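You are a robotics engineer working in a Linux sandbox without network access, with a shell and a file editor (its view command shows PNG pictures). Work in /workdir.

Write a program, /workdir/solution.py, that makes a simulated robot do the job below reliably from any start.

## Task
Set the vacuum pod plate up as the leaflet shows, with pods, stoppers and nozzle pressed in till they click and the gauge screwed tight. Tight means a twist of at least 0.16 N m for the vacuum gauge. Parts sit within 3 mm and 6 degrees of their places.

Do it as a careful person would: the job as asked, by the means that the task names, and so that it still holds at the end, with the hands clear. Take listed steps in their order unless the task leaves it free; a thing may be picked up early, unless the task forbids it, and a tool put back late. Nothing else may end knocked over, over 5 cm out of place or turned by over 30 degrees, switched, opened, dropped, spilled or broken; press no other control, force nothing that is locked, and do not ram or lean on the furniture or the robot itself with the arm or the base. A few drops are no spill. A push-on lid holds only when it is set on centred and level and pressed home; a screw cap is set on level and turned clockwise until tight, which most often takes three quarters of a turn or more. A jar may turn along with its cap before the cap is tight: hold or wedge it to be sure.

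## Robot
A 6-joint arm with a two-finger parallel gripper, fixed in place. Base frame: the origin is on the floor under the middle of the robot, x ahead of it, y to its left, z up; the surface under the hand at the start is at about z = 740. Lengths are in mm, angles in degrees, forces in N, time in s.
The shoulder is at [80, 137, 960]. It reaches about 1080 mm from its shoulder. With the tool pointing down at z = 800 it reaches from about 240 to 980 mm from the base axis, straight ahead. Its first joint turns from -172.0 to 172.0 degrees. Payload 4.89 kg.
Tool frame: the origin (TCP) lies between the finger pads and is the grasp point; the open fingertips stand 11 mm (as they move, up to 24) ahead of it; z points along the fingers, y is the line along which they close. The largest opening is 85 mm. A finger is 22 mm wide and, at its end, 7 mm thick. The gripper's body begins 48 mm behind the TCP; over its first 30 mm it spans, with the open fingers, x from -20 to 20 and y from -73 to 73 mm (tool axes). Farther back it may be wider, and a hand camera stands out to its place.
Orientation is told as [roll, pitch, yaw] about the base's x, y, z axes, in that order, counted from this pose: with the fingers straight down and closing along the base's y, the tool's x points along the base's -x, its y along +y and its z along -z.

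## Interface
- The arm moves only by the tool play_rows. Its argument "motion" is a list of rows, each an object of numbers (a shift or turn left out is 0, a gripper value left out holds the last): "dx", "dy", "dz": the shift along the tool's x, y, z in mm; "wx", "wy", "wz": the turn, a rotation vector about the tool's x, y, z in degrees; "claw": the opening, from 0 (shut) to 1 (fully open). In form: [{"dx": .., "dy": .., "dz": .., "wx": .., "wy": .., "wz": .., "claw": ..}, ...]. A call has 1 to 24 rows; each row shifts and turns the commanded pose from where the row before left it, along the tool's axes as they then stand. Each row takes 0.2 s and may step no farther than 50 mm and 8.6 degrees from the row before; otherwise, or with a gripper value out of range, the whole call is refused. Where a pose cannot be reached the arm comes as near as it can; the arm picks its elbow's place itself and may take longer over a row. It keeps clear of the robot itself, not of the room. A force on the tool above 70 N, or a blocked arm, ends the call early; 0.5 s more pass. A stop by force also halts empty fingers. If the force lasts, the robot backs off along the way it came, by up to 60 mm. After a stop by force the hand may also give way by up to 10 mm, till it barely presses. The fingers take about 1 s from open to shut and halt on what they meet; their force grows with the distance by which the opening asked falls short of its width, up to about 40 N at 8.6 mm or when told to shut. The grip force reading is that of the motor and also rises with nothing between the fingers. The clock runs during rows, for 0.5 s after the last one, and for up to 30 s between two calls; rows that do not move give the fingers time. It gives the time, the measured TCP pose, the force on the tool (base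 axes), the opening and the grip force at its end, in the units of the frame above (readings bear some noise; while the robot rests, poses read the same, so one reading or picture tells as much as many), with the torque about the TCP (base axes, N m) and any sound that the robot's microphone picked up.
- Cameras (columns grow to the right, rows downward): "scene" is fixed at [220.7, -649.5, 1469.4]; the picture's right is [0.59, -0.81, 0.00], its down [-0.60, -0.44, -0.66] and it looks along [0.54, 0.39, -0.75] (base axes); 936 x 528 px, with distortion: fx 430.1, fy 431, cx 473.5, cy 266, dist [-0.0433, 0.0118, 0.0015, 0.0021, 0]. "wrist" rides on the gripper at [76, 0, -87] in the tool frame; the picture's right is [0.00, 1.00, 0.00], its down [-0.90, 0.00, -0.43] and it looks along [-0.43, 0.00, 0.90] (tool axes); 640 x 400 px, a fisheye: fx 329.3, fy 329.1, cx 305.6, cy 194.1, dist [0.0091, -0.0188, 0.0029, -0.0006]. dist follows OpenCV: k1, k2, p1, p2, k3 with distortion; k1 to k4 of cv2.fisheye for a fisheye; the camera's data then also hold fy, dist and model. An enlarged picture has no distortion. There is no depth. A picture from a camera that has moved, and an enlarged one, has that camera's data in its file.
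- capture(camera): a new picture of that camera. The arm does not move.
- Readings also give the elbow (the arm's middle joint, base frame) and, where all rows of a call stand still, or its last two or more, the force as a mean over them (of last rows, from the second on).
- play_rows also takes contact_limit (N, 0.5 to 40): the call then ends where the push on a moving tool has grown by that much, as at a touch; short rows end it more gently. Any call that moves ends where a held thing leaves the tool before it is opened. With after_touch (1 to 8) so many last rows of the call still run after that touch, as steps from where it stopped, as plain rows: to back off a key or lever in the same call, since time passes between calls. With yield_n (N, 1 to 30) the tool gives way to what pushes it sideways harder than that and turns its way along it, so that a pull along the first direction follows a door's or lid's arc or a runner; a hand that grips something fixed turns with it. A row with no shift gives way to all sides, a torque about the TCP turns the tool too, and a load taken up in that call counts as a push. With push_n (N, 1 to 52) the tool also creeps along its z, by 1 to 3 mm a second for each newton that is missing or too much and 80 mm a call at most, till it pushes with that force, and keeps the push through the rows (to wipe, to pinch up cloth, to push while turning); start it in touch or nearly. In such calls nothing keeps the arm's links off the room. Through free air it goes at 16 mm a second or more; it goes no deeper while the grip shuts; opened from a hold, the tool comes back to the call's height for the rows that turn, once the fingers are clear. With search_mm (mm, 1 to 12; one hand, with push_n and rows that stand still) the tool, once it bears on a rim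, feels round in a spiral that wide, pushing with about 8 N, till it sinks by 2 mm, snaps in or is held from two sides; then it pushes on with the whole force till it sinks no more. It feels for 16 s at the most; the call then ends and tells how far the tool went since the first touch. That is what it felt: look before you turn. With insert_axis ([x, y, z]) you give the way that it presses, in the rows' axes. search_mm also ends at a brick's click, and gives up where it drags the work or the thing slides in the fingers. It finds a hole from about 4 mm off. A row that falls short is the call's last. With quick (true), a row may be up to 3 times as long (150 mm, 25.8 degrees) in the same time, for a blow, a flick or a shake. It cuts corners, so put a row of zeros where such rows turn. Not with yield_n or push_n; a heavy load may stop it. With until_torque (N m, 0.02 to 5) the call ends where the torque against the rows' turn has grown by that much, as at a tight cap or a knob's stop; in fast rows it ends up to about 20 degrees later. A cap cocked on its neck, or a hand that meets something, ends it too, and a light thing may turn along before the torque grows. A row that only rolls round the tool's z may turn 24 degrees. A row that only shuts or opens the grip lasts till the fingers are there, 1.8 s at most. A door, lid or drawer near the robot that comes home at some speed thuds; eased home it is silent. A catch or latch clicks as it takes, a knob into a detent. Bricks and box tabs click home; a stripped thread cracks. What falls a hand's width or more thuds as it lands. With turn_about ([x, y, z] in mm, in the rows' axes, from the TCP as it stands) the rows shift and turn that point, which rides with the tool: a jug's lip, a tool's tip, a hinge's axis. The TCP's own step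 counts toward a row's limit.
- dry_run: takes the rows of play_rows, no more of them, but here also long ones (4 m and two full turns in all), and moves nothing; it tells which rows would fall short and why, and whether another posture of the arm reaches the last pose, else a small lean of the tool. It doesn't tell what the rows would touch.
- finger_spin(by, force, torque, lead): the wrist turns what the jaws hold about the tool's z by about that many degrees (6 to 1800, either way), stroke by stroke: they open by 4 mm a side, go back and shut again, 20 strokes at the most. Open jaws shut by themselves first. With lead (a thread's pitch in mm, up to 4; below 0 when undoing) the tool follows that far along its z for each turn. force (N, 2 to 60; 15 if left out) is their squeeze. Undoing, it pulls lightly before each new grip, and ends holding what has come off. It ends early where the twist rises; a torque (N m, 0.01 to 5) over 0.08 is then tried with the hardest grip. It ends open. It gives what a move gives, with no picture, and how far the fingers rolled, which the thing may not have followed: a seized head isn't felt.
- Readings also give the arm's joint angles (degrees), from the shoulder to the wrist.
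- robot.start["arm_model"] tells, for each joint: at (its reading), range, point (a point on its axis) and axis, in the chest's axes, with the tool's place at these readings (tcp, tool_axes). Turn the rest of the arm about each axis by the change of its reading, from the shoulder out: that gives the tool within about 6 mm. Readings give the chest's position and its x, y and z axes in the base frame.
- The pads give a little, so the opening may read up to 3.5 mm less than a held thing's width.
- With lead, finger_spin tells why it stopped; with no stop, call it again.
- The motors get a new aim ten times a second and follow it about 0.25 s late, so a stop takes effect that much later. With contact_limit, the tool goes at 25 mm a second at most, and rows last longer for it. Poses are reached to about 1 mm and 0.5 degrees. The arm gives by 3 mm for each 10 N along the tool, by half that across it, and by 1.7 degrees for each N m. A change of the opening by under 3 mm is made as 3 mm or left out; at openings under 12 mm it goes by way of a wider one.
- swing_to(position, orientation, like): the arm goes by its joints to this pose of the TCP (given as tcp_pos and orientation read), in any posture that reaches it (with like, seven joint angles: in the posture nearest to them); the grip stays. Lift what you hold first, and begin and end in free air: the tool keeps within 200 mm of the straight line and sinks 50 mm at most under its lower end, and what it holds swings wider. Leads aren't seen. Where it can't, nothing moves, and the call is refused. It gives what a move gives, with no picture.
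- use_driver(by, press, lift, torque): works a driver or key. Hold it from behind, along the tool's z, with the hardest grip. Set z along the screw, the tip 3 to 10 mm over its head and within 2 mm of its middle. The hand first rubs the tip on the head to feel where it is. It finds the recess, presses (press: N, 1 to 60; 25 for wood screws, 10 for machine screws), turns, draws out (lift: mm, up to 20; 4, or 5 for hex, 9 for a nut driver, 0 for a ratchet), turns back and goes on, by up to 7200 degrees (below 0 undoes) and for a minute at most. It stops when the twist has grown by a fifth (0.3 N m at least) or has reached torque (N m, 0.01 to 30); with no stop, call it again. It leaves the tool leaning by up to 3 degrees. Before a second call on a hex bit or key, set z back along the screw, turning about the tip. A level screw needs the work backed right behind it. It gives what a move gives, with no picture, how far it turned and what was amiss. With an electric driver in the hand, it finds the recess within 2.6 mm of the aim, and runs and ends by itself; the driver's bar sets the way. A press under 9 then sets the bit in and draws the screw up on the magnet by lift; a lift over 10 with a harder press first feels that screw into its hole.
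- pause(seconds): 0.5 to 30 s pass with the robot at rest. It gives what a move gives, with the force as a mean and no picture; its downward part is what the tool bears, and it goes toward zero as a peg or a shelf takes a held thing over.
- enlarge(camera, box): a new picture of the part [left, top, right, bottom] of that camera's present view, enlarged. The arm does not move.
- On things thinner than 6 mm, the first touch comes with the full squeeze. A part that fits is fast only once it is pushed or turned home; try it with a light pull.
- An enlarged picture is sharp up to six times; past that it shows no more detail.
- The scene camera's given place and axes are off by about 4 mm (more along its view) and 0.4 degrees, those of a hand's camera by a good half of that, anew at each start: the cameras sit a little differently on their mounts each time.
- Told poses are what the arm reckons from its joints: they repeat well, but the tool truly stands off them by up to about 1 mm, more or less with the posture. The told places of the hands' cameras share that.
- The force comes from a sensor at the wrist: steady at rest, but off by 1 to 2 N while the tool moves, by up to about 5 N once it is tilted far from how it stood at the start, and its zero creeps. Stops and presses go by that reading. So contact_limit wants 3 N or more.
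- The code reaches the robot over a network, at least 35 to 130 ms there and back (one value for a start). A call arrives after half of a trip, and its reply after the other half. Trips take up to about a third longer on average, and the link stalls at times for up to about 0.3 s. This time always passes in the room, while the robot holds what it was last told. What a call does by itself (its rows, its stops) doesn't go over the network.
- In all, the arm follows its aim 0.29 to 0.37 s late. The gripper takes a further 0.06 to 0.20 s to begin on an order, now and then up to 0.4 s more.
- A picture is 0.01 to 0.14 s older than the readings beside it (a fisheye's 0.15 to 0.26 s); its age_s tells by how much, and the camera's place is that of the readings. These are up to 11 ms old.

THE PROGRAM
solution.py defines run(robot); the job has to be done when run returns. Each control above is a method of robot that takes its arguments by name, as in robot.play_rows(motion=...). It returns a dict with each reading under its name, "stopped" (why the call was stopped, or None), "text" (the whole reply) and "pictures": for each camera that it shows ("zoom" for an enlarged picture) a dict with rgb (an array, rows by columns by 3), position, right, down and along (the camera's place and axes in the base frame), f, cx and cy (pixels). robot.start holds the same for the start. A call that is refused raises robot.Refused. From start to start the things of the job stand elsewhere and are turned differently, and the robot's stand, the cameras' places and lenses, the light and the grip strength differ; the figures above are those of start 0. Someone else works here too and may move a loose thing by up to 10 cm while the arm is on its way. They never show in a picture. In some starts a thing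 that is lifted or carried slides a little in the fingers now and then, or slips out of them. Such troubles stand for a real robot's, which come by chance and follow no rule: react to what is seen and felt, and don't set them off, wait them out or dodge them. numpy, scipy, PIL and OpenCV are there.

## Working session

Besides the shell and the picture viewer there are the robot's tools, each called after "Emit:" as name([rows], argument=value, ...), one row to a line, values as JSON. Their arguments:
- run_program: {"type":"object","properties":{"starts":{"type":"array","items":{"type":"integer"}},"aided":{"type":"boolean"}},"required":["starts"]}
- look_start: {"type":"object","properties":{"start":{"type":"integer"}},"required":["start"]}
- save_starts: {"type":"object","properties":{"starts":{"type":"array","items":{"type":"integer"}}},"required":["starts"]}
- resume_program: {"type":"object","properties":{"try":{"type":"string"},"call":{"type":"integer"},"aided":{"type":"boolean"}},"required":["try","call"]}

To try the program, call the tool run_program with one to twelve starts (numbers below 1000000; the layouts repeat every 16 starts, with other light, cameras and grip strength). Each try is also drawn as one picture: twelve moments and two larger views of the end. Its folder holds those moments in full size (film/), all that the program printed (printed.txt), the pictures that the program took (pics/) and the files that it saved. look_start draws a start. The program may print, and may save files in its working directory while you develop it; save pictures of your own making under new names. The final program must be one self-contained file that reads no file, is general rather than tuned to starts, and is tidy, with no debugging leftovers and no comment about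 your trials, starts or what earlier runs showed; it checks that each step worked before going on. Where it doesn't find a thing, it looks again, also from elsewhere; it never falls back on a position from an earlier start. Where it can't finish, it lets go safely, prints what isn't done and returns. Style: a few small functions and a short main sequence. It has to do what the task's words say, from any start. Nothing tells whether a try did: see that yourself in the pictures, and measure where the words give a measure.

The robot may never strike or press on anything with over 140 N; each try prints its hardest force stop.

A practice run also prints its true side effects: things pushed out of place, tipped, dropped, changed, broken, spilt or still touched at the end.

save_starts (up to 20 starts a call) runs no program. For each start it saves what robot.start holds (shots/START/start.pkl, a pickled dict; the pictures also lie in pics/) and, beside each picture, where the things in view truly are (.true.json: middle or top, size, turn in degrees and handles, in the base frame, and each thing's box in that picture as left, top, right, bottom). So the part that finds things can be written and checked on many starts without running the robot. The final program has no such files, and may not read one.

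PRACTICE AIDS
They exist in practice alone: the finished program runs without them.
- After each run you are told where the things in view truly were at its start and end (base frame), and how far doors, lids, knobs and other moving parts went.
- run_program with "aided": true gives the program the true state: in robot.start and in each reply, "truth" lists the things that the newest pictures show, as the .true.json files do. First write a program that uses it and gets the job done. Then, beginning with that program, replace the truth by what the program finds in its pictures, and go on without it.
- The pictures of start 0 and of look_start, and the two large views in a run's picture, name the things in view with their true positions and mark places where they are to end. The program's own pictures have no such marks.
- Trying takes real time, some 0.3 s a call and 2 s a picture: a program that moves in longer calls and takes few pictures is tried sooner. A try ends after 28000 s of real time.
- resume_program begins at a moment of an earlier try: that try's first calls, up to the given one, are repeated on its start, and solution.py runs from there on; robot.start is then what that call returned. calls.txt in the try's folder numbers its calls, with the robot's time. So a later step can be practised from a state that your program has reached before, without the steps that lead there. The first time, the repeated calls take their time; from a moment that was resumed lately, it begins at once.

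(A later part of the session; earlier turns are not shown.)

```bash
cd /workdir/dev; cat p4_plan.py p5_grasp.py
```

```text
# ---------------------------------------------------------------- planning

def freedom(arm, tools, spheres, parts):
    """The clearance of hand and arm at each tool pose; negative where it is out of reach."""
    easy, _, links, radii = posture(arm.shoulder, tools)
    gaps = np.full(len(tools), -99.0)
    if easy.any():
        gaps[easy] = np.minimum(clearance(links[easy], radii, parts),
                                clearance(carry(tools[easy], spheres[:, :3]), spheres[:, 3], parts))
    return gaps


def sweep(arm, a, b):
    """Poses from a to b, a row apart, that keep the last joint inside its range."""
    rolls = posture(arm.shoulder, np.array([a, b]))[1]
    for count in itertools.count(1 + int(norm(b[:3, 3] - a[:3, 3]) / 45)):
        axes = unit(np.linspace(a[:3, 2], b[:3, 2], count + 1))
        poses = rolled(arm.shoulder, np.linspace(a[:3, 3], b[:3, 3], count + 1), axes, np.linspace(*rolls, count + 1))
        if Rotation.from_matrix((inv(poses[:-1]) @ poses[1:])[:, :3, :3]).magnitude().max() < np.radians(8.3):
            return poses[1:]


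def detours(arm, start, goal):
    """Lists of poses to pass on the way from start to goal, the shortest first."""
    def lifted(pose, height):
        return frame(max(height - pose[2, 3], 0) * Z) @ pose

    def drawn_in(pose, height):
        return frame(70 * unit((arm.shoulder - pose[:3, 3]) * (1, 1, 0))) @ lifted(pose, height)

    def backed(pose, height):
        return pose @ frame(max(height - pose[2, 3], 0) / pose[2, 2] * Z)

    rolls = posture(arm.shoulder, np.array([start, goal]))[1]
    yield []
    for height, rise in itertools.product((70, 120, 180), (lifted, drawn_in, backed)):
        yield [rise(start, height), rise(goal, height)]
    for height, rise in itertools.product((120, 180), (lifted, drawn_in)):
        hubs = np.array([(np.clip(pose[0, 3], -330, 330), -130, height) for pose in (start, goal)])
        yield [rise(start, height), *rolled(arm.shoulder, hubs, np.array([-Z, -Z]), rolls), rise(goal, height)]


def route(arm, start, goal, spheres, parts, margin):
    """Poses along a way from start to goal that keeps the margin, or None."""
    ends = freedom(arm, np.array([start, goal]), spheres, parts)
    for stops in detours(arm, start, goal):
        stops = [start, *stops, goal]
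        poses = np.concatenate([sweep(arm, a, b) for a, b in zip(stops, stops[1:])
                                if b is goal or abs(a - b).max() > 1e-3])
        before = np.concatenate([[start], poses[:-1]])
        checks = np.concatenate([poses, (before + poses) / 2])
        away = [norm(checks[:, :3, 3] - end[:3, 3], axis=1) for end in (start, goal)]
        needed = np.minimum(margin, np.minimum(ends[0] - 2 + 0.1 * away[0], ends[1] - 2 + 0.1 * away[1]))
        if np.all(freedom(arm, checks, spheres, parts) >= needed):
            return poses
    return None


def sight_poses(point, distance, slant):
    """Tool poses that show the point ahead of the fingers, and how far each strays from the distance and slant."""
    yaws, slants, shares = grid(np.arange(0, 360, 15), (-45, -33, -22, -10, 0, 10, 22, 33, 45), (1, 0.8)).T
    towards = frame(point) @ turned(Z, yaws) @ turned(Y, -slants) @ DOWN
    camera = towards @ frame(np.outer(shares, -distance * Z)) @ turned(Y, 15)
    return camera @ frame((-76, 0, 87)), 0.5 * abs(abs(slants) - slant) + 40 * (1 - shares)


def effort(arm, tools):
    """Roughly the number of rows that it takes to get to each pose."""
    rolls = posture(arm.shoulder, np.concatenate([[arm.pose], tools]))[1]
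    return (norm(tools[:, :3, 3] - arm.pose[:3, 3], axis=1) / 45
            + (abs(rolls[1:] - rolls[0]) + angle(tools[:, :3, 2], arm.pose[:3, 2])) / 8)


def with_load(gap, grasp):
    """The hand and the part in it as spheres in the tool's frame."""
    load = grasp.held.skin if grasp else np.zeros((0, 3))
    return np.vstack([hand_spheres(round(gap)), np.c_[load, np.zeros(len(load))]])


def travel(arm, goals, costs, parts, gap=None):
    """Goes to the cheapest goal that has a clear way, and returns its index."""
    spheres = with_load(max(arm.gap, gap or 0), arm.grasp)
    for margin, index in itertools.product((15, 6), np.argsort(costs)[:30]):
        poses = route(arm, arm.pose, goals[index], spheres, parts, margin) if np.isfinite(costs[index]) else None
        if poses is not None:
            if not arm.follow(poses, gap, rest=2):
                raise Setback(f"the arm stopped on its way ({arm.reading['stopped']})")
            return index
    raise Setback("there is no clear way")


def move_to_see(arm, point, distance, slant, parts, earlier=()):
    """Takes the camera to where it sees the point, from another side than in the earlier views."""
    tools, strays = sight_poses(point, distance, slant)
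    eyes = carry(tools, arm.mount[:3, 3])[:, 0]
    sight = np.linspace(eyes, point + 60 * unit(eyes - point), 24).swapaxes(0, 1)
    others = [part for part in parts if norm(part.middle - point) > 25]
    costs = effort(arm, tools) + strays + 30 - clearance(sight, np.zeros(24), others)
    for view in earlier:
        costs += 3 * np.maximum(40 - angle(eyes - point, view.eye - point), 0)
    costs[freedom(arm, tools, hand_spheres(FULL_GAP), parts) < 25] = np.inf
    travel(arm, tools, costs, parts, FULL_GAP)


# ---------------------------------------------------------------- the plate's frame

def search_views(arm):
    """Pictures that may show the plate: from the room's camera, then all round the hand."""
    height, width = arm.robot.start["pictures"]["scene"]["rgb"].shape[:2]
    for left in (width // 4, 0, width // 2):
        picture = arm.call("enlarge", camera="scene", box=[left, 0, left + width // 2, height])["pictures"]["zoom"]
        yield View(picture, arm.base @ camera_pose(picture))
    height, width = arm.lens["rgb"].shape[:2]
    for roll in (None, -60, -120, 0, 60, 120, 165):
        if roll is not None:
            goal = rolled(arm.shoulder, arm.pose[:3, 3], arm.pose[:3, 2], roll)
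            arm.follow(sweep(arm, arm.pose, goal), rest=2)
        for left in ((width - height) // 2, 0, width - height):
            yield arm.photograph(box=(left, 0, left + height, height))


def find_plate(arm):
    for view in search_views(arm):
        plate = spot_plate(view)
        if plate is not None:
            arm.base = inv(plate) @ arm.base
            return
    raise Setback("the plate is not to be seen")


def calibrate(arm):
    """Views the holes from several sides to fix the plate's frame and how the camera really sits."""
    sights, mounts = [], []
    for x, roll, slant, distance in ((0, -120, 22, 340), (-90, -50, 33, 300), (90, 0, 10, 280), (-70, 50, 22, 300),
                                     (80, 120, 22, 320), (0, 0, 10, 350), (50, 80, 10, 350), (-50, -80, 10, 350)):
        tools, strays = sight_poses(np.array([x, 10, 0]), distance, slant)
        costs = abs(posture(arm.shoulder, tools)[1] - roll) + 5 * strays
        costs[freedom(arm, tools, hand_spheres(FULL_GAP), []) < 25] = np.inf
        travel(arm, tools, costs, [], FULL_GAP)
        told = arm.in_base
        view = arm.photograph(np.array([x, 10, 0]), 200)
        mounts.append(inv(told) @ arm.in_base @ arm.told_mount)
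        holes, pixels = hole_pixels(view, 24)
        if len(holes) >= 5:
            sights.append((view, view.pose, holes, pixels))
        if len(sights) == 5:
            break
    if len(sights) < 3:
        raise Setback("the plate's holes cannot be measured")

    def misses(v):
        for view, pose, _, _ in sights:
            view.pose = inv(frame(v[6:9], v[9] * Z)) @ pose @ frame(v[:3], v[3:6])
        offsets = [(view.pixels(holes) - pixels).ravel() for view, _, holes, pixels in sights]
        return np.concatenate(offsets + [v[:6] / 5])

    best = least_squares(misses, np.zeros(10), loss="soft_l1", f_scale=0.5)
    if np.median(abs(best.fun)) > 1:
        raise Setback("the views of the plate do not agree")
    arm.told_mount = frame(np.mean(mounts, 0)[:3, 3], turn_of(np.mean(mounts, 0)))
    arm.mount = arm.told_mount @ frame(best.x[:3], best.x[3:6])
    arm.base = inv(frame(best.x[6:9], best.x[9] * Z)) @ arm.base
    beside_holes = [sample(view.rgb, view.pixels(holes[None] - 18 * Y))[0] for view, _, holes, _ in sights]
    arm.grey = arm.grey * np.median(np.vstack(beside_holes), 0)
    debug("calibrated", best.x.round(2), len(sights), [len(s[2]) for s in sights], np.median(abs(best.fun)).round(2), arm.grey)


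# ---------------------------------------------------------------- choosing grasps

BACK_OFF = 55           # where a straight approach begins
LIFT = 45               # how far a part is lifted straight up
UPRIGHT = 25            # tilts under this need no regrasp
CLEAR = 1.0             # the least room that the fingers need


@dataclass(frozen=True, eq=False)
class Grasp:
    """How a part sits in the hand: `held` is posed in the tool's frame."""
    held: Part
    width: float
    cost: float

    @property
    def opening(self):
        return round(self.width + 13)

    @property
    def slant(self):
        """The angle between the hand and the part's top."""
        return angle(self.held.axis, -Z)


@lru_cache(None)
def grasps(kind):
    """Grasps across the part (a ring's wall) in which the pads meet only the place to be gripped, and end to end."""
    found, walls = [], (-19.6, 19.6) if kind is RING else (0,)
    for index, (z, width) in enumerate(kind.grips):
        for slant, depth, aside, wall in grid(np.arange(-170, 181, 10), (3.5, 5.5, 8), (-3, 0, 3), walls):
            if kind is RING:
                depth -= 4
            held = Part(kind, frame((aside, wall, fingertip(width) - depth)) @ turned(Y, 180 + slant) @ frame(-z * Z))
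            spheres = hand_spheres(width + (5 if kind is RING else 2))
            if np.all(held.distance(spheres[:, :3]) - spheres[:, 3] > 0.7) and (slant % 180 and not wall or not aside):
                if kind is not RING or abs(slant) <= 40:
                    found.append(Grasp(held, width, 2 * index + (8 - depth) * 0.8 + abs(aside) * 0.4))
    if kind not in (RING, PIN):
        for side, depth in grid((-90, 90), (5.5, 8)):
            middle = frame((fingertip(kind.length) - depth) * Z) @ turned(X, side) @ turned(Z, 90)
            found.append(Grasp(Part(kind, middle @ frame(-kind.length / 2 * Z)), kind.length, 12 - depth))
    return found


def poses_at_rest(kind, spots, tilt, headings):
    """The part's poses when it rests on the table at these spots, with either side of it up."""
    height = -carry(turned(Y, tilt), skin(kind) - kind.length / 2 * Z)[:, 2].min()
    x, y, heading, side = np.array([(*spot, h, s) for spot in spots for h in headings for s in (0, 180)], float).T
    return (frame(np.c_[x, y, np.full(len(x), TABLE_TOP + height)]) @ turned(Z, heading) @ turned(Y, tilt)
            @ turned(Z, side) @ frame(-kind.length / 2 * Z))


@lru_cache(None)
def flattest_rest(grasp):
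    """The smallest tilt at which the part can be set on the table in this grasp, and the room that the hand has."""
    kind, spheres = grasp.held.kind, hand_spheres(grasp.opening)
    spheres = np.vstack([spheres, pad_spheres(grasp.width)])
    for tilt in kind.tilts:
        tools = poses_at_rest(kind, [(0, 0)], tilt, [0]) @ inv(grasp.held.pose)
        room = (carry(tools, spheres[:, :3])[..., 2] - spheres[:, 3]).min(1) - TABLE_TOP
        room = room[tools[:, 2, 2] < -0.5].max(initial=0)
        if room > CLEAR:
            return tilt, room
    return np.inf, 0


def approach_room(arm, tools, grasp, others, target=None):
    """The room that the hand has at each tool pose, open and shut, on the straight way there and on the way up."""
    open_hand, all_parts = hand_spheres(grasp.opening), others + [target] * bool(target)
    room = freedom(arm, tools, np.vstack([open_hand, pad_spheres(grasp.width)]), others)
    for back, up in ((0, 0), (12, 0), (28, 0), (BACK_OFF, 0), (0, LIFT / 2), (0, LIFT)):
        fine = room > 0
        if fine.any():
            poses = frame(up * Z) @ tools[fine] @ frame(-back * Z)
            gaps = freedom(arm, poses, open_hand, others if up else all_parts)
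            room[fine] = np.minimum(room[fine], gaps + 2 * (not back))
    return room


def grasp_options(arm, part, others, wanted):
    """(cost, tool pose, grasp) for each clear way to take the part in one of the wanted grasps."""
    options, spins = [], posed(part.middle, part.axis, part.kind) @ turned(Z, np.arange(0, 360, 10))
    for grasp in wanted:
        tools = spins @ inv(grasp.held.pose)
        tools = tools[(tools[:, 2, 2] < -0.5) & (abs(tools[:, 2, 1]) < 0.45)]
        if len(tools):
            room = approach_room(arm, tools, grasp, others, part)
            costs = (grasp.cost + 0.15 * effort(arm, tools) + 12 / np.maximum(room, 0.1) + 12 * abs(tools[:, 2, 1])
                     + 0.04 * angle(tools[:, :3, 2], -Z))
            options += [(cost, tool, grasp) for cost, tool in zip(costs[room > CLEAR], tools[room > CLEAR])]
    return options


def is_upright(part):
    return part.tilt < UPRIGHT or part.kind is RING


def homing_options(arm, grasp, home, others):
    """The part's poses in its place, turned every way, and what each costs in this grasp."""
    homes = home.pose @ turned(Z, np.arange(0, 360, 10))
    tools = homes @ inv(grasp.held.pose)
    around = [part for part in others if norm(part.middle[:2] - home.middle[:2]) > 10]
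    room = approach_room(arm, tools, grasp, around)
    return homes, np.where(room > 0, 0.15 * effort(arm, tools) + 30 / np.maximum(room, 0.1), np.inf)


def seating_options(arm, part, others, home):
    """Ways to take the part from its top so that it can be fitted in its place."""
    return grasp_options(arm, part, others, [grasp for grasp in grasps(part.kind) if grasp.slant < 1
                                             and np.isfinite(homing_options(arm, grasp, home, others)[1]).any()])


def askew_options(arm, part, others):
    """Ways to take a lying part from corner to corner, with level jaws that reach down to what it lies on."""
    kind, pose, options = part.kind, posed(part.middle, part.axis, part.kind), []
    slices = [circle(*rim) for z0, z1, r0, r1, _ in kind.shape for rim in np.linspace((r0, z0), (r1, z1), 12)]
    surface, (leans, asides) = carry(pose, np.vstack(slices)), grid(np.arange(-50, 51, 10), np.arange(-9, 10, 3)).T
    for jaws in frame(part.middle) @ turned(Z, np.arange(0, 360, 15)):
        x, y, _ = carry(inv(jaws), surface).T
        met = surface[abs(x) < 11][np.argsort(y[abs(x) < 11])[[0, -1]]]
        width = round((met[1] - met[0]) @ jaws[:3, 1])
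        if width > 70 or angle(met[1] - met[0], jaws[:3, 1]) > 25:
            continue
        lift = surface[:, 2].min() + 2 + 11 * np.sin(np.radians(abs(leans)))
        between = from_axes(*jaws[:3, :3].T, met.mean(0) * (1, 1, 0))
        tips = between @ frame(np.c_[asides, 0 * lift, lift]) @ turned(Y, 180 + leans)
        on_pads = carry(inv(tips), met)
        depth = np.minimum(11 - abs(on_pads[..., 0]), -on_pads[..., 2]).min(1)
        tools = tips @ frame(-fingertip(width) * Z)
        room = approach_room(arm, tools, Grasp(part, width, 0), others, part)
        costs = 0.15 * effort(arm, tools) + 12 / np.maximum(room, 0.1) + 30 / np.maximum(depth, 0.1)
        options += [(costs[i], tools[i], Grasp(Part(kind, inv(tools[i]) @ pose), width, 0))
                    for i in np.flatnonzero((room > CLEAR) & (depth > 2))]
    return options


def righting_options(arm, part, others):
    """Ways to take the part so that it can be set down as near to upright as may be."""
    by_tilt = {}
    for grasp in grasps(part.kind):
        if abs(grasp.slant - part.tilt) < 62:
            by_tilt.setdefault(flattest_rest(grasp)[0], []).append(grasp)
    for tilt in sorted(by_tilt.keys() - {np.inf}):
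        options = grasp_options(arm, part, others, by_tilt[tilt])
        if options:
            return [(cost + 12 / flattest_rest(grasp)[1] + 0.04 * abs(grasp.slant - tilt), tool, grasp)
                    for cost, tool, grasp in options]
    return askew_options(arm, part, others)


def free_spots(arm, others):
    """Roomy spots on the table near the hand, and how far each is from the next part."""
    spots = grid(np.arange(-440, 441, 40), (-230, -265, -300), (TABLE_TOP,))
    space = np.min([part.distance(spots) for part in others] + [np.full(len(spots), 110)], 0)
    best = np.argsort(norm(spots - arm.pose[:3, 3], axis=1) - 8 * space + abs(spots[:, 0]))[:14]
    return spots[best], space[best]


def resting_options(arm, grasp, others):
    """Part poses on the free table for the held part, and what each costs."""
    kind, (tilt, _) = grasp.held.kind, flattest_rest(grasp)
    if tilt == np.inf:
        raise Setback(f"the {kind.name} cannot be set down as it is held")
    spots, space = free_spots(arm, others)
    places = poses_at_rest(kind, spots[:, :2], tilt, np.arange(0, 360, 20))
    tools = places @ inv(grasp.held.pose)
    room = approach_room(arm, tools, grasp, others)
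    costs = 0.2 * effort(arm, tools) + 12 / np.maximum(room, 0.1) + 300 / np.repeat(space + 1, 36)
    next_grasp = turned(Y, -tilt / 2) @ frame(kind.length / 2 * Z) @ DOWN @ frame(-50 * Z)
    next_room = np.max([freedom(arm, places @ turned(Z, side) @ next_grasp @ turned(Z, roll), BODY, others)
                        for side in (0, 180) for roll in (0, 180)], 0)
    return places, np.where(room > CLEAR, costs + 30 - next_room, np.inf)
```

```bash
cd /workdir/dev; cat t32.py; cat rv.py; cat dbg.py; cat b.sh; cat final.py; cat /tmp/rings.txt | tail -60
```

```text
from rv import *
load('p7_skills.py')
import re
def nums(s): return np.array([float(x) for x in re.findall(r'-?\d+\.?\d*',s)])
def ring_guess(v):
    best=None
    for wall in (-19.6,19.6):
        held=frame((0,wall,fingertip(12)-1.5))@turned(Y,180)@frame(-7*Z)
        p=fit(Part(RING,v.tool@held),[v],spread=(3,6))
        if best is None or p.match>best.match: best=p
    return best
rows=[]
for run in sorted(glob.glob('/workdir/runs/0[12][18]_start*')):
    run=run.split('/')[-1]; step=None
    for l in open('/workdir/runs/%s/log.txt'%run):
        t=float(l.split()[0])
        if 'STEP' in l: step=nums(l.split('ring')[1])[:2] if 'STEP ring' in l else None; hol=np.zeros(3)
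        if step is None: continue
        if 'holes' in l: h=nums(l.split('holes')[1].split(']')[0]); hol=hol+h; seen=h.any()
        if 'in hand' in l: th=t
        if 'lowered' in l:
            n=nums(l.split('lowered')[1]); foot,exe=n[0],n[1:3]
            v=rview(run,th,12); ring=ring_guess(v)
            v.hand=v.hand+[np.c_[carry(ring.pose,np.vstack([circle(r,z,24)[[k,(k+1)%24,(k+2)%24]] for r in (16.6,26) for z in (0,10)])),np.full(12,.5)] for k in range(0,24,2)]
            v2=View(dict(rgb=v.raw,f=v.f,cx=v.centre[0],cy=v.centre[1]),v.pose,v.grey,v.hand)
            home=Part(POD,frame((*step,-14))@frame(hol))
            pod=fit(home,[v2],(3,2,1,1),(3,.05))
            top=carry(pod.pose,55*Z)[0]; top=top+(top-v.eye)*(41-top[2])/(top-v.eye)[2]
            miss=(top-carry(home.pose,55*Z)[0])[:2]
            rows.append((foot,run,step,seen,miss,exe,pod.match,v2.shows(pod),v.tool[:2,0],(inv(v.tool)@ring.pose)[1,3]))
            if len(rows)%6==0: overlay(v2,[pod]).save('/tmp/pod%02d.png'%(len(rows)//6))
pickle.dump(rows,open('/tmp/rows.pkl','wb'))
for foot,run,step,seen,miss,exe,m,sh,x,wall in sorted(rows,key=lambda r:r[0]): print(foot,run[4:],step,int(seen),'miss',miss,'%.2f'%norm(miss),'exe',exe,'%.2f'%norm(miss-exe),'m%.2f'%m,'%.2f'%sh,'cam',x.round(1),'%d'%wall)
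# rebuild views of a run
from lib import *
load('p1_model.py','p2_vision.py','p2b_parts.py','p3_arm.py','p4_plan.py','p5_grasp.py','p6_bench.py')
import glob,json,at
from PIL import Image
from mont import mont
def state(run,t):
    calls=[l.split() for l in open(run+'/calls.txt')]
    n=max(int(c[0]) for c in calls if float(c[1])<=t+.2)
    fs=sorted(glob.glob(run+'/state_*.pkl'),key=lambda f:int(f.split('_')[-1][:-4]))
    fs=[f for f in fs if int(f.split('_')[-1][:-4])<=n] or fs[:1]
    return pickle.load(open(fs[-1],'rb'))
def rview(run,t,gap=85,k=0):
    run='/workdir/runs/'+run
    f=at.at(run,[t])[0]
    if k:
        P=sorted(glob.glob(run+'/pics/*_zoom.png'),key=lambda f:int(f.split('/')[-1].split('_')[0])); f=P[P.index(f)+k]
    d=json.load(open(f[:-4]+'.json')); d['rgb']=np.array(Image.open(f).convert('RGB'))
    a=state(run,t)['arm']; tool=a['base']@camera_pose(d)@inv(a['told_mount'])
    v=View(d,tool@a['mount'],a['grey'],[np.c_[carry(tool,p[:,:3]),p[:,3]] for p in hand_pieces(gap)]); v.tool=tool; v.file=f
    return v
def overlay(view,parts):
    im=np.clip(view.rgb*125,0,255).astype(np.uint8).copy()
    for part in parts:
        pts,n,seen,dist=find_edges(part,view,1.5)
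        if len(pts)>=10:
            for a,b,dd in zip(view.pixels(carry(part.pose,pts)),seen,dist):
                cv2.circle(im,np.int32(a*16),20,(0,255,0) if dd>.5 and norm(a-b)/view.scale(part.middle)<.5 else (255,0,255),-1,cv2.LINE_AA,4)
    return Image.fromarray(im)
def brief(p):
    return "%s(%.1f,%.1f,%.1f t%.0f a%.0f m%.2f v%d)" % (p.kind.name, *p.middle, p.tilt, np.degrees(np.arctan2(p.axis[1], p.axis[0])) * (p.tilt > 8), p.match, len(p.views))


import pickle, time
np.set_printoptions(suppress=True, precision=2, linewidth=200)
_LOG = open("log.txt", "w")
_T = [0.0]
def debug(*a):
    _LOG.write("%6.1f " % _T[0] + " ".join(str(x) for x in a) + "\n"); _LOG.flush()
_note = Arm.note
def _note2(self, reading):
    _T[0] = reading["time_s"]
    return _note(self, reading)
Arm.note = _note2

_N = [0]
def keep(name, view, part=None):
    im = np.clip(view.rgb * 125, 0, 255).astype(np.uint8).copy()
    im[cv2.morphologyEx(view.free, cv2.MORPH_GRADIENT, np.ones((2, 2))) > 0] = (0, 200, 255)
    if part is not None:
        pts, n, seen, dist = find_edges(part, view, 1.5)
        if len(pts) >= 10:
            for a, b, dd in zip(view.pixels(carry(part.pose, pts)), seen, dist):
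                cv2.circle(im, np.int32(a * 16), 20, (0, 255, 0) if dd > .5 and norm(a - b) / view.scale(part.middle) < .5 else (255, 0, 255), -1, cv2.LINE_AA, 4)
    _N[0] += 1
    cv2.imwrite("k%03d_%s_%d.jpg" % (_N[0], name, _T[0]), im[..., ::-1])

def brief(p):
    return "%s(%.0f,%.0f,%.0f t%.0f a%.0f m%.2f v%d)" % (p.kind.name, *p.middle, p.tilt, np.degrees(np.arctan2(p.axis[1], p.axis[0])) * (p.tilt > 8), p.match, len(p.views))

class TimeUp(BaseException): pass
class Counted:
    def __init__(self, robot): self._r = robot; self.start = robot.start; self.Refused = robot.Refused; self.n = 0
    def __getattr__(self, name):
        def call(**k):
            if _T[0] > _CAP[0]: raise TimeUp
            self.n += 1
            return getattr(self._r, name)(**k)
        return call
_CAP = [2200]
RESUME = None
def dump(arm, bench):
    flat = lambda p: (p.kind.name, p.pose, p.match)
    start = dict(arm.robot.start); start["pictures"] = {k: {**v, "rgb": v["rgb"][..., :1] * 0} for k, v in start["pictures"].items()}
    if not _S: pickle.dump(start, open("start.pkl", "wb")); _S.append(1)
    pickle.dump(dict(arm={k: getattr(arm, k) for k in ("base", "mount", "told_mount", "grey")}, loose=[flat(p) for p in bench.loose],
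                     fitted=[STEPS.index(s) for s in bench.fitted]), open("state_%d.pkl" % arm.robot.n, "wb"))
    debug("  call", arm.robot.n)
_S = []
def resumed(robot):
    robot = Counted(robot)
    if not RESUME: return Arm(robot), Bench()
    now = robot.start
    robot.start = pickle.load(open("/workdir/runs/%s/start.pkl" % RESUME[0], "rb"))
    arm, bench = Arm(robot), Bench()
    st = pickle.load(open("/workdir/runs/%s/state_%d.pkl" % RESUME, "rb"))
    for k, v in st["arm"].items(): setattr(arm, k, v)
    arm.play([STILL]); robot.n += RESUME[1]; _CAP[0] = _T[0] + 900
    bench.loose = [Part(next(k for k in KINDS if k.name == n), p, m) for n, p, m in st["loose"]]
    bench.fitted = {STEPS[i]: STEPS[i].home for i in st["fitted"]}
    return arm, bench
_run = run
def run(robot):
    try: _run(robot)
    except TimeUp: print("TIME UP")
    import resource; debug("RSS", resource.getrusage(resource.RUSAGE_SELF).ru_maxrss // 1024)
cd /workdir/dev; python3 final.py dbg.py "$@"
import re,sys
P='p1_model p2_vision p2b_parts p3_arm p4_plan p5_grasp p6_bench p7_skills'.split()
s=''.join(open(f'/workdir/dev/{p}.py').read() for p in P)
if len(sys.argv)>1:
    for a,b in (('arm, bench = Arm(robot), Bench()','arm, bench = resumed(robot)'),
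                ('        find_plate(arm)\n        calibrate(arm)\n        survey(arm, bench, KINDS)\n','        if not bench.parts:\n            find_plate(arm)\n            calibrate(arm)\n            survey(arm, bench, KINDS)\n'),
                ('if is_ready(bench, step):','if step not in bench.fitted and is_ready(bench, step):')):
        assert s.count(a)==1,a; s=s.replace(a,b)
    s+=''.join(open('/workdir/dev/'+f).read() for f in sys.argv[1:])
else:
    s=''.join(l for l in s.splitlines(True) if not re.match(r'\s*(debug|keep|dump)\(',l) and not l.rstrip().endswith('# debug'))
    assert not re.search(r'debug|brief|dump|keep\(',s)
compile(s,'s','exec'); open('/workdir/solution.py','w').write(s); print(s.count('\n'),'lines')
018_start28  [0.25 0.29 0.  ] [0 |  35.6 [-0.05  0.11 -0.53] [0.1, 0.6, 3.2] None |  0.78 [ 0.   -0.05  0.04] 1.4
018_start28  [-0.1  -0.03  0.  ] |  36.5 [-0.16 -0.26  0.64] [-0.8, 0.4, 5.6] None |  0.73 [ 0.18 -0.25 -0.03] 1.1
018_start30  [-0.02  0.57 -0.  ] |  36.4 [ 0.24 -0.24  0.33] [-2.1, 0.7, 6.0] None |  0.78 [ 0.31 -0.4   0.58] 0.6
018_start30  [ 0.64 -0.29  0.  ] |  37.3 [-0.44 -0.19  1.18] [-0.3, -0.4, 0.3]  |  0.78 [-0.7  -0.23  0.14] 1.5
018_start30  [-0.29  0.38  0.  ] |  36.5 [-0.18 -0.22  0.52] [-0.1, -0.4, 0.4]  |  0.57 [-0.34 -0.27 -0.25] 2.5
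018_start30  [ 0.04  0.02 -0.  ] |  42.1 [-0.01  0.19  6.03] [-0.5, 0.2, 0.1]  FELT 36.3 |  0.78 [-0.16 -0.73 -0.49] 0.6
018_start31  [ 0.22 -0.05 -0.  ] |  36.8 [ 0.19 -0.    0.82] [-1.3, 0.9, 3.3] None |  0.77 [-0.96  0.05  0.02] 1.0
018_start31  [-0.23  0.    0.  ] |  36.7 [0.46 0.02 0.58] [-0.3, -0.1, -0.7]  |  0.77 [ 0.1  -0.04 -0.18] 0.6
018_start31  [0.14 0.28 0.  ] [0 |  37.1 [ 0.08 -0.16  1.21] [0.0, 0.4, -0.4]  |  0.77 [-0.52 -0.2  -0.24] 1.4
018_start31  [ 0.07 -0.05  0.  ] |  39.1 [ 0.46 -0.05  3.18] [0.2, 0.0, -0.5]  |  0.76 [-0.04 -0.22 -0.27] 0.4
018_start33  [-0.08  0.04  0.  ] |  37.2 [0.26 0.1  1.11] [0.3, -0.1, 1.2]  |  0.77 [-0.53  0.12  0.21] 1.4
018_start33  [ 0.03  0.05 -0.  ] |  36.3 [-0.19  0.42  0.19] [1.0, -2.8, 2.4] None |  0.78 [-0.4  -0.47  1.  ] 1.7
018_start33  [0.07 0.2  0.  ] [0 |  36.5 [0.25 0.33 0.48] [0.1, -0.8, 1.3]  |  0.74 [-0.51 -0.3  -0.06] 1.5
018_start33  [ 0.13 -0.05  0.  ] |  40.5 [ 0.41 -0.13  4.4 ] [-0.2, -0.2, -0.2]  |  0.79 [-0.32 -0.1  -0.51] 1.2
018_start35  [0.62 0.09 0.  ] [  |  37.0 [0.44 0.69 1.07] [-0.9, 0.0, 1.4]  |  0.75 [-0.92  0.13 -0.01] 2.0
018_start35  [-0.17  0.07  0.  ] |  37.3 [-0.02  0.37  1.1 ] [0.1, 0.0, 1.4]  |  0.75 [-0.36 -0.56  0.39] 0.7
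018_start35  [0. 0. 0.] |  40.6 [-0.06  0.03  4.61] [-0.5, -0.2, 1.5]  |  0.65 [-0.95 -0.37  0.95] 0.7
018_start35  [-0.22  0.02  0.  ] |  40.6 [0.03 0.01 4.59] [0.0, -0.4, 0.1]  |  0.73 [-0.86 -0.28  0.24] 0.4
018_start45  [-0.23 -0.21  0.  ] |  37.2 [0.03 0.29 1.25] [-1.6, 0.4, 4.8] None |  0.75 [0.21 0.37 1.13] 1.1
018_start45  [0.12 0.04 0.  ] [0 |  37.0 [-0.19  0.11  0.99] [-0.1, 0.2, 0.5]  |  0.8 [ 0.06 -0.38  0.76] 0.6
018_start45  [0. 0. 0.] |  37.3 [-0.07 -0.26  1.34] [0.2, 0.0, 0.5]  |  0.69 [0.05 0.07 0.62] 0.7
018_start45  [0. 0. 0.] |  40.2 [-0.36 -0.27  4.08] [-0.4, -0.4, 0.7]  |  0.79 [ 0.41 -0.37  0.32] 1.1
021_start32  [ 0.08 -0.11  0.  ] |  37.0 [ 0.2  -0.08  1.01] [0.2, -0.5, 0.6]  |  0.77 [ 0.19  0.05 -0.05] 0.7
021_start32  [ 0.06 -0.21  0.  ] |  38.1 [-0.68  0.03  2.09] [-0.1, -0.8, 1.6]  |  0.79 [0.13 0.36 0.33] 1.1
021_start32  [0. 0. 0.] |  41.3 [-0.06  0.21  5.27] [-0.2, -0.8, 0.2]  FELT 39.7 |  0.69 [-0.6  -0.15  1.14] 0.6
021_start32  [-0.05 -0.07  0.  ] |  37.1 [-0.32 -0.43  1.1 ] [-0.2, -0.6, 0.7]  |  0.75 [0.04 0.69 0.12] 2.0
021_start34  [-0.39 -0.29  0.  ] |  37.2 [-0.38  0.81  1.16] [-1.0, 0.0, 1.5]  |  0.74 [ 0.27 -0.13  0.46] 1.8
021_start34  [-0.23  0.11  0.  ] |  36.1 [-0.09 -0.05  0.11] [-0.9, -0.1, 6.2] None |  0.8 [ 0.03 -0.07  0.33] 1.2
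021_start34  [0. 0. 0.] |  36.4 [-0.01  0.56  0.45] [-1.1, 0.0, 6.3] None |  0.72 [0.42 0.09 0.52] 1.9
021_start34  [ 0.03 -0.07  0.  ] |  36.8 [-0.31  0.7   0.89] [-0.3, 0.4, 1.3]  |  0.79 [ 0.21 -0.25  1.16] 1.4
021_start37  [0.48 0.06 0.  ] [0 |  35.9 [ 0.22  0.2  -0.07] [0.5, -0.6, 2.7] None |  0.76 [-0.6   0.35  0.36] 1.9
021_start37  [-0.09 -0.1   0.  ] |  35.9 [ 0.4  -0.02 -0.1 ] [-0.5, 0.0, 3.5] None |  0.76 [-0.64 -0.14  0.17] 1.7
021_start37  [-0.12  0.29  0.  ] |  36.0 [ 0.02 -0.26 -0.04] [-0.2, 0.7, 3.0] None |  0.71 [-0.62 -0.25 -0.21] 1.4
021_start37  [0. 0. 0.] |  36.7 [0.33 0.45 0.65] [-0.6, 0.3, 6.0] None |  0.78 [-0.49 -0.12 -0.36] 1.5
021_start38  [ 0.29 -0.06  0.  ] |  36.6 [ 0.55 -0.18  0.57] [-1.8, -0.5, 7.2] None |  0.78 [-0.26 -0.47 -0.09] 0.8
021_start38  [-0.22  0.18  0.  ] |  36.8 [-0.22  0.37  0.74] [-1.3, 0.2, 6.9] None |  0.81 [-0.54  0.41  0.22] 1.3
021_start38  [0.06 0.13 0.  ] [0 |  37.8 [-0.39 -0.54  1.76] [-0.7, -0.1, 1.4]  |  0.79 [-0.49  0.01  0.35] 1.4
021_start38  [0. 0. 0.] |  36.4 [0.34 0.35 0.34] [-0.9, -0.8, 5.2] None |  0.8 [ 0.21  0.24 -0.28] 0.7
021_start39  [ 0. -0.  0.] [ 0.3 |  40.5 [0.51 0.11 4.52] [-0.2, 1.3, -1.9]  |  0.79 [-0.33  0.05  0.85] 1.6
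021_start39  [-0.04 -0.07  0.  ] |  37.1 [0.07 0.01 1.16] [-1.9, 0.2, 4.4] None |  0.76 [ 0.42 -0.27  0.55] 1.8
021_start39  [0.38 0.08 0.  ] [0 |  37.2 [ 0.18 -0.    1.29] [0.0, 0.1, -0.4]  |  0.78 [-0.12 -0.02  0.76] 1.9
021_start39  [0. 0. 0.] |  37.6 [0.35 0.37 1.58] [-0.6, 0.4, -0.8]  |  0.78 [-0.52  0.39  0.33] 1.5
021_start40  [0.52 0.44 0.  ] [0 |  37.2 [ 0.19 -0.07  1.11] [-0.5, -1.7, 6.0] None |  0.77 [-0.53  0.08  0.08] 1.7
021_start40  [-0.07 -0.17  0.  ] |  36.9 [0.28 0.19 0.98] [-0.1, -1.1, 0.7]  |  0.78 [ 0.09 -0.38 -0.23] 0.4
021_start40  [0. 0. 0.] |  38.7 [-0.31  0.74  2.75] [0.0, -0.7, 0.5]  |  0.72 [ 0.11  0.3  -0.01] 1.3
021_start40  [0. 0. 0.] |  37.8 [ 0.13 -0.07  1.92] [0.3, 0.0, 0.6]  |  0.79 [ 0.02  0.19 -0.15] 1.4
021_start41  [ 0.08 -0.34  0.  ] |  40.8 [-0.14  0.08  4.81] [0.5, 0.7, -0.6]  |  0.74 [ 0.03 -0.14  0.78] 0.5
021_start41  [0.32 0.22 0.  ] [0 |  36.6 [-0.99  0.1   0.61] [0.7, 0.8, 0.2]  |  0.81 [ 0.29  0.02 -0.22] 1.2
021_start41  [0. 0. 0.] |  41.7 [0.28 0.83 5.76] [0.4, 0.5, -0.8]  FELT 40.1 |  0.72 [1.98 2.99 3.79] 10.0
021_start41  [0. 0. 0.] |  |  0.72 [1.88 2.9  3.74] 10.1
021_start41  [0. 0. 0.] |  |  0.64 [1.51 2.28 3.25] 6.8
021_start41  [0. 0. 0.] |  40.7 [-0.36  0.42  4.64] [0.6, 1.0, -0.3]  |  0.73 [-0.33 -0.23  0.8 ] 1.2
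021_start46  [0.63 0.52 0.  ] [0 |  37.4 [-0.23 -0.13  1.38] [-0.6, 0.7, 0.8]  |  0.74 [0.13 0.13 0.97] 1.0
021_start46  [ 0.09 -0.34 -0.  ] |  37.6 [-0.66  0.11  1.65] [-0.8, -0.4, 1.2]  |  0.81 [0.33 0.41 1.06] 1.0
021_start46  [0. 0. 0.] |  41.4 [-0.52  0.37  5.38] [0.0, 0.6, -0.1]  FELT 37.4 |  0.7 [-0.77  0.23  0.86] 0.2
021_start46  [-0.02  0.04  0.  ] |  40.8 [-0.37  0.46  4.8 ] [-1.0, 0.4, -0.7]  |  0.79 [-0.25 -0.23  0.48] 0.6
021_start47  [0.11 0.16 0.  ] [0 |  37.1 [ 0.63 -0.04  1.08] [-0.3, 0.7, 0.4]  |  0.75 [-0.57 -0.4   0.03] 0.8
021_start47  [-0.13 -0.15  0.  ] |  37.3 [-0.01  0.36  1.19] [0.5, 0.2, 0.4]  |  0.77 [-0.19 -0.76  0.22] 0.4
021_start47  [-0.32  0.1   0.  ] |  37.3 [ 0.52 -0.11  1.37] [-0.5, -0.2, 0.8]  |  0.76 [-0.51 -0.16  0.58] 1.5
021_start47  [0. 0. 0.] |  41.6 [ 0.58 -0.3   5.71] [-0.3, -0.5, -0.9]  FELT 39.4 |  0.76 [-0.36  0.26  0.91] 1.2
```

```bash
cd /workdir/runs/021_start41; ls | head -30; sed -n 345,420p calls.txt | cut -c1-200; grep -n "" log.txt | sed -n '/STEP ring (-95, -60) 0/,/STEP ring (-15, -60) 0/p' | cut -c1-260 | head -90
```

```text
calls.txt
film
film.png
k001_pick_121.jpg
k002_held_129.jpg
k003_held_132.jpg
k004_pick_149.jpg
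k005_held_158.jpg
k006_held_161.jpg
k007_pick_177.jpg
k008_held_188.jpg
k009_check_284.jpg
k010_pick_298.jpg
k011_held_307.jpg
k012_check_325.jpg
k013_pick_334.jpg
k014_held_345.jpg
k015_check_363.jpg
k016_pick_384.jpg
k017_held_394.jpg
k018_check_410.jpg
k019_pick_431.jpg
k020_held_443.jpg
k021_check_459.jpg
k022_pick_476.jpg
k023_held_487.jpg
k024_check_503.jpg
k025_pick_518.jpg
k026_held_526.jpg
k027_held_535.jpg
345 702.9 s play_rows
346 704.0 s play_rows
347 705.5 s play_rows
348 707.0 s play_rows
349 707.1 s enlarge
350 709.6 s play_rows
351 709.7 s enlarge
352 712.8 s play_rows
353 712.8 s enlarge
354 716.1 s play_rows
355 716.2 s enlarge
356 719.7 s play_rows
357 720.6 s play_rows
358 720.6 s enlarge
359 723.6 s play_rows
360 724.9 s play_rows
361 725.7 s play_rows
362 728.2 s play_rows
363 731.8 s play_rows
364 731.8 s enlarge
365 731.9 s enlarge
366 733.6 s play_rows
367 734.7 s play_rows
368 736.3 s play_rows
369 739.7 s play_rows
370 740.9 s play_rows
371 742.4 s play_rows
372 744.0 s play_rows
373 744.2 s enlarge
374 746.7 s play_rows
375 746.8 s enlarge
376 750.8 s play_rows
377 750.9 s enlarge
378 754.5 s play_rows
379 754.6 s enlarge
380 781.9 s play_rows
381 782.0 s enlarge
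382 790.2 s play_rows
383 790.2 s enlarge
384 801.2 s play_rows
385 801.3 s enlarge
386 805.5 s play_rows
387 805.6 s enlarge
388 814.6 s play_rows
389 814.6 s enlarge
390 825.1 s play_rows
391 826.0 s play_rows
392 826.1 s enlarge
393 829.0 s play_rows
394 830.3 s play_rows
395 831.2 s play_rows
396 833.6 s play_rows
397 835.2 s play_rows
398 835.2 s enlarge
399 835.3 s enlarge
400 837.1 s play_rows
401 838.2 s play_rows
402 839.4 s play_rows
403 845.9 s play_rows
404 847.1 s play_rows
405 848.5 s play_rows
406 848.5 s enlarge
407 848.6 s enlarge
408 850.5 s play_rows
409 852.2 s play_rows
410 853.9 s play_rows
411 855.5 s play_rows
412 856.4 s play_rows
413 858.2 s play_rows
414 858.2 s enlarge
415 868.1 s play_rows
416 868.1 s enlarge
417 877.0 s play_rows
418 877.0 s enlarge
419 884.0 s play_rows
420 884.0 s enlarge
166: 709.6 STEP ring (-95, -60) 0
167: 709.6   call 351
168: 712.8 observed ring(330,1,-25 t1 a0 m0.84 v2) ring(335,-123,-24 t1 a-0 m0.75 v2)
169: 716.1 observed ring(330,1,-24 t1 a0 m0.84 v2)
170: 719.7 pick ring(330,1,-24 t2 a0 m0.84 v2) slant 0 12 cost 8.9 tool [ 0.03 -0.   -1.  ] y [-0.96 -0.27 -0.03]
171: 720.6   check 0.94 [ 0.12  0.1  -1.22] 2.5 0.97
172: 725.7   grip 0.7 11.9 28.4 [0.5, 0.5, -0.1]
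173: 731.8   holes [0. 0. 0.]
174: 731.8   in hand 0.89 1 edge 0.9 0.9 [-0.77  0.1   0.68] [-2.1  -1.63 -0.  ] gap 11.9
175: 736.3   lowered 41.7 [0.28 0.83 5.76] [0.4, 0.5, -0.8] stopped in row 5: the force on the tool 
176: 739.7   felt 40.1 [-0.8  0.3 -1.5] stopped in row 3: the held thing left the tool; the commanded pose is now the measured one 
177: 746.7   checked ring 0.72 [1.98 2.99 3.79] 10.0
178: 750.8   checked ring 0.72 [1.88 2.9  3.74] 10.1
179: 754.5   checked ring 0.64 [1.51 2.28 3.25] 6.8
180: 754.5 observed pin(-240,-55,11 t1 a-0 m0.86 v2) ring(-98,-55,29 t44 a-64 m0.62 v1)
181: 754.5 observed
182: 754.5 observed pin(-240,-55,10 t1 a0 m0.83 v2)
183: 754.5 observed
184: 754.5 SETBACK Setback('the ring does not sit right')
185: 754.5 STEP ring (-95, -60) 1
186: 754.5   call 379
187: 781.9 observed
188: 790.2 observed
189: 790.2 leaning? ring(-93,-57,44 t10 a56 m0.79 v2)
190: 801.2 observed nozzle(264,221,-26 t92 a-177 m0.79 v2)
191: 805.5 observed pin(-240,-55,12 t1 a0 m0.81 v2) pin(-300,-55,11 t1 a-0 m0.77 v2)
192: 814.6 observed pin(-240,-55,12 t1 a-0 m0.89 v2) ring(-93,-57,45 t10 a50 m0.78 v2)
193: 825.1 pick ring(-93,-57,45 t11 a46 m0.79 v2) slant 0 12 cost 14.5 tool [-0.14 -0.14 -0.98] y [-0.05 -0.99  0.15]
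194: 826.0   check 0.79 [-0.28 -0.14 -0.7 ] 0.6 0.97
195: 831.2   grip 0.2 11.9 28.8 [-0.4, 0.7, -0.6]
196: 835.2   holes [0. 0. 0.]
197: 835.2   in hand 0.89 1 edge 0.89 0.89 [-0.78  0.17  0.47] [-0.25  0.32 -0.  ] gap 11.9
198: 839.4   lowered 47.5 [-0.08 -0.7  11.47] [-1.0, -0.2, 1.9] stopped in row 3: the force on the tool 
199: 845.9   felt 44.6 [ 2.2  3.9 -2.9] stopped in row 3: the force on the tool passed its limit at 70 N (the readings are from after the stop); the commanded pose is now the measured one 
200: 848.5   holes [0. 0. 0.]
201: 848.5   in hand 0.24 10 edge 0.0 0.26 [2.48 1.15 0.22] [ 0.92 -4.22  0.01] gap 0.0
202: 848.5 SETBACK Setback('the ring is not to be seen in the fingers')
203: 848.5 STEP ring (-95, -60) 2
204: 858.2 observed pin(-300,-55,11 t1 a0 m0.85 v2) pin(-240,-55,11 t1 a0 m0.89 v2) pin(-360,-55,10 t1 a0 m0.86 v2) ring(-83,-52,29 t36 a-154 m0.61 v1)
205: 868.1 observed pin(-240,-55,10 t1 a-0 m0.81 v2) pin(-360,-54,10 t1 a-0 m0.65 v2)
206: 868.1 leaning? ring(-84,-52,44 t21 a33 m0.76 v2)
207: 868.1   call 416
208: 877.0 observed pin(-240,-55,11 t1 a-0 m0.80 v2) pin(-300,-55,11 t1 a-0 m0.75 v2)
209: 884.0 observed pin(-240,-55,11 t1 a-0 m0.81 v2) pin(-300,-54,10 t1 a-0 m0.76 v2)
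210: 891.3 observed
211: 898.6 pick ring(-84,-53,44 t20 a34 m0.78 v2) slant 0 12 cost 15.1 tool [-0.28 -0.19 -0.94] y [ 0.56 -0.83  0.  ]
212: 899.5   check 0.83 [-0.48 -0.5  -0.44] 3.2 0.97
213: 904.6   grip 0.4 0.0 20.7 [-0.4, 1.5, -1.0]
214: 907.5 SETBACK Setback('the fingers did not get hold of the ring')
215: 907.5 STEP ring (-95, -60) 3
216: 907.5   call 430
217: 909.3 observed pin(-240,-55,12 t1 a0 m0.85 v2)
218: 916.4 observed pin(-240,-55,12 t1 a0 m0.87 v2)
219: 923.8 observed ring(-84,-43,29 t20 a42 m0.67 v1)
220: 923.8 RIVAL ring(-84,-42,29 t19 a49 m0.31 v2) ring(-86,-48,44 t23 a51 m0.76 v2)
221: 933.0 pick ring(-86,-48,44 t23 a51 m0.76 v2) slant 0 12 cost 13.7 tool [-0.24 -0.3  -0.92] y [ 0.78 -0.63  0.  ]
222: 933.9   check 0.82 [-0.26 -0.44 -0.7 ] 1.9 0.97
223: 939.2   grip -0.1 0.0 22.0 [-0.6, 1.6, -0.2]
224: 942.1 SETBACK Setback('the fingers did not get hold of the ring')
225: 942.1 STEP ring (-95, -60) 4
226: 942.1   call 444
227: 943.9 observed pin(-240,-55,10 t1 a0 m0.84 v2)
228: 950.9 observed pin(-240,-55,11 t1 a0 m0.85 v2)
229: 959.5 observed
230: 967.9 pick ring(-89,-44,42 t26 a67 m0.76 v2) slant 0 12 cost 14.7 tool [-0.17 -0.41 -0.9 ] y [ 0.85 -0.53  0.08]
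231: 968.8   check 0.82 [-0.64 -0.76 -0.45] 1.6 0.97
232: 974.1   grip 0.3 0.0 21.0 [-0.2, 1.7, -0.9]
233: 976.8 SETBACK Setback('the fingers did not get hold of the ring')
234: 976.8 STEP ring (-95, -60) 5
235: 976.8   call 458
236: 978.6 observed pin(-240,-55,10 t1 a0 m0.84 v2)
237: 985.5 observed pin(-300,-55,10 t2 a0 m0.79 v2) pin(-240,-55,10 t1 a0 m0.84 v2)
238: 994.1 observed ring(-62,-12,5 t1 a-0 m0.61 v1)
239: 994.1 RIVAL ring(-88,-45,46 t35 a66 m0.34 v2) ring(-59,-43,14 t68 a41 m0.38 v2)
240:1003.3 observed pin(-240,-55,11 t1 a-0 m0.80 v2) ring(-62,-12,5 t2 a-0 m0.61 v2)
241:1003.3 RIVAL ring(-87,-48,46 t29 a56 m0.31 v2) ring(-57,-42,41 t78 a94 m0.42 v2)
242:1013.0 observed
243:1013.0 RIVAL ring(-89,-47,45 t26 a67 m0.31 v2) ring(-67,-34,28 t87 a74 m0.41 v2)
244:1021.6 observed
245:1021.6 RIVAL ring(-92,-47,48 t27 a71 m0.24 v2) ring(-62,-33,24 t80 a79 m0.45 v2)
246:1021.6 SETBACK Setback('the ring is not where it was')
247:1021.6 STEP ring (-95, -60) 6
248:1021.6   call 470
249:1028.8 observed
250:1037.1 observed ring(335,-122,-24 t1 a-0 m0.75 v2)
251:1039.8 observed ring(335,-122,-24 t1 a0 m0.87 v2)
252:1043.0 pick ring(335,-122,-24 t1 a0 m0.88 v2) slant 0 12 cost 9.5 tool [ 0.02 -0.01 -1.  ] y [-0.8   0.6  -0.02]
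253:1043.9   check 0.91 [-0.08  0.19 -0.54] 2.0 0.97
254:1049.1   grip 0.2 12.2 28.3 [0.0, 1.3, -0.2]
255:1054.9   holes [0. 0. 0.]
```

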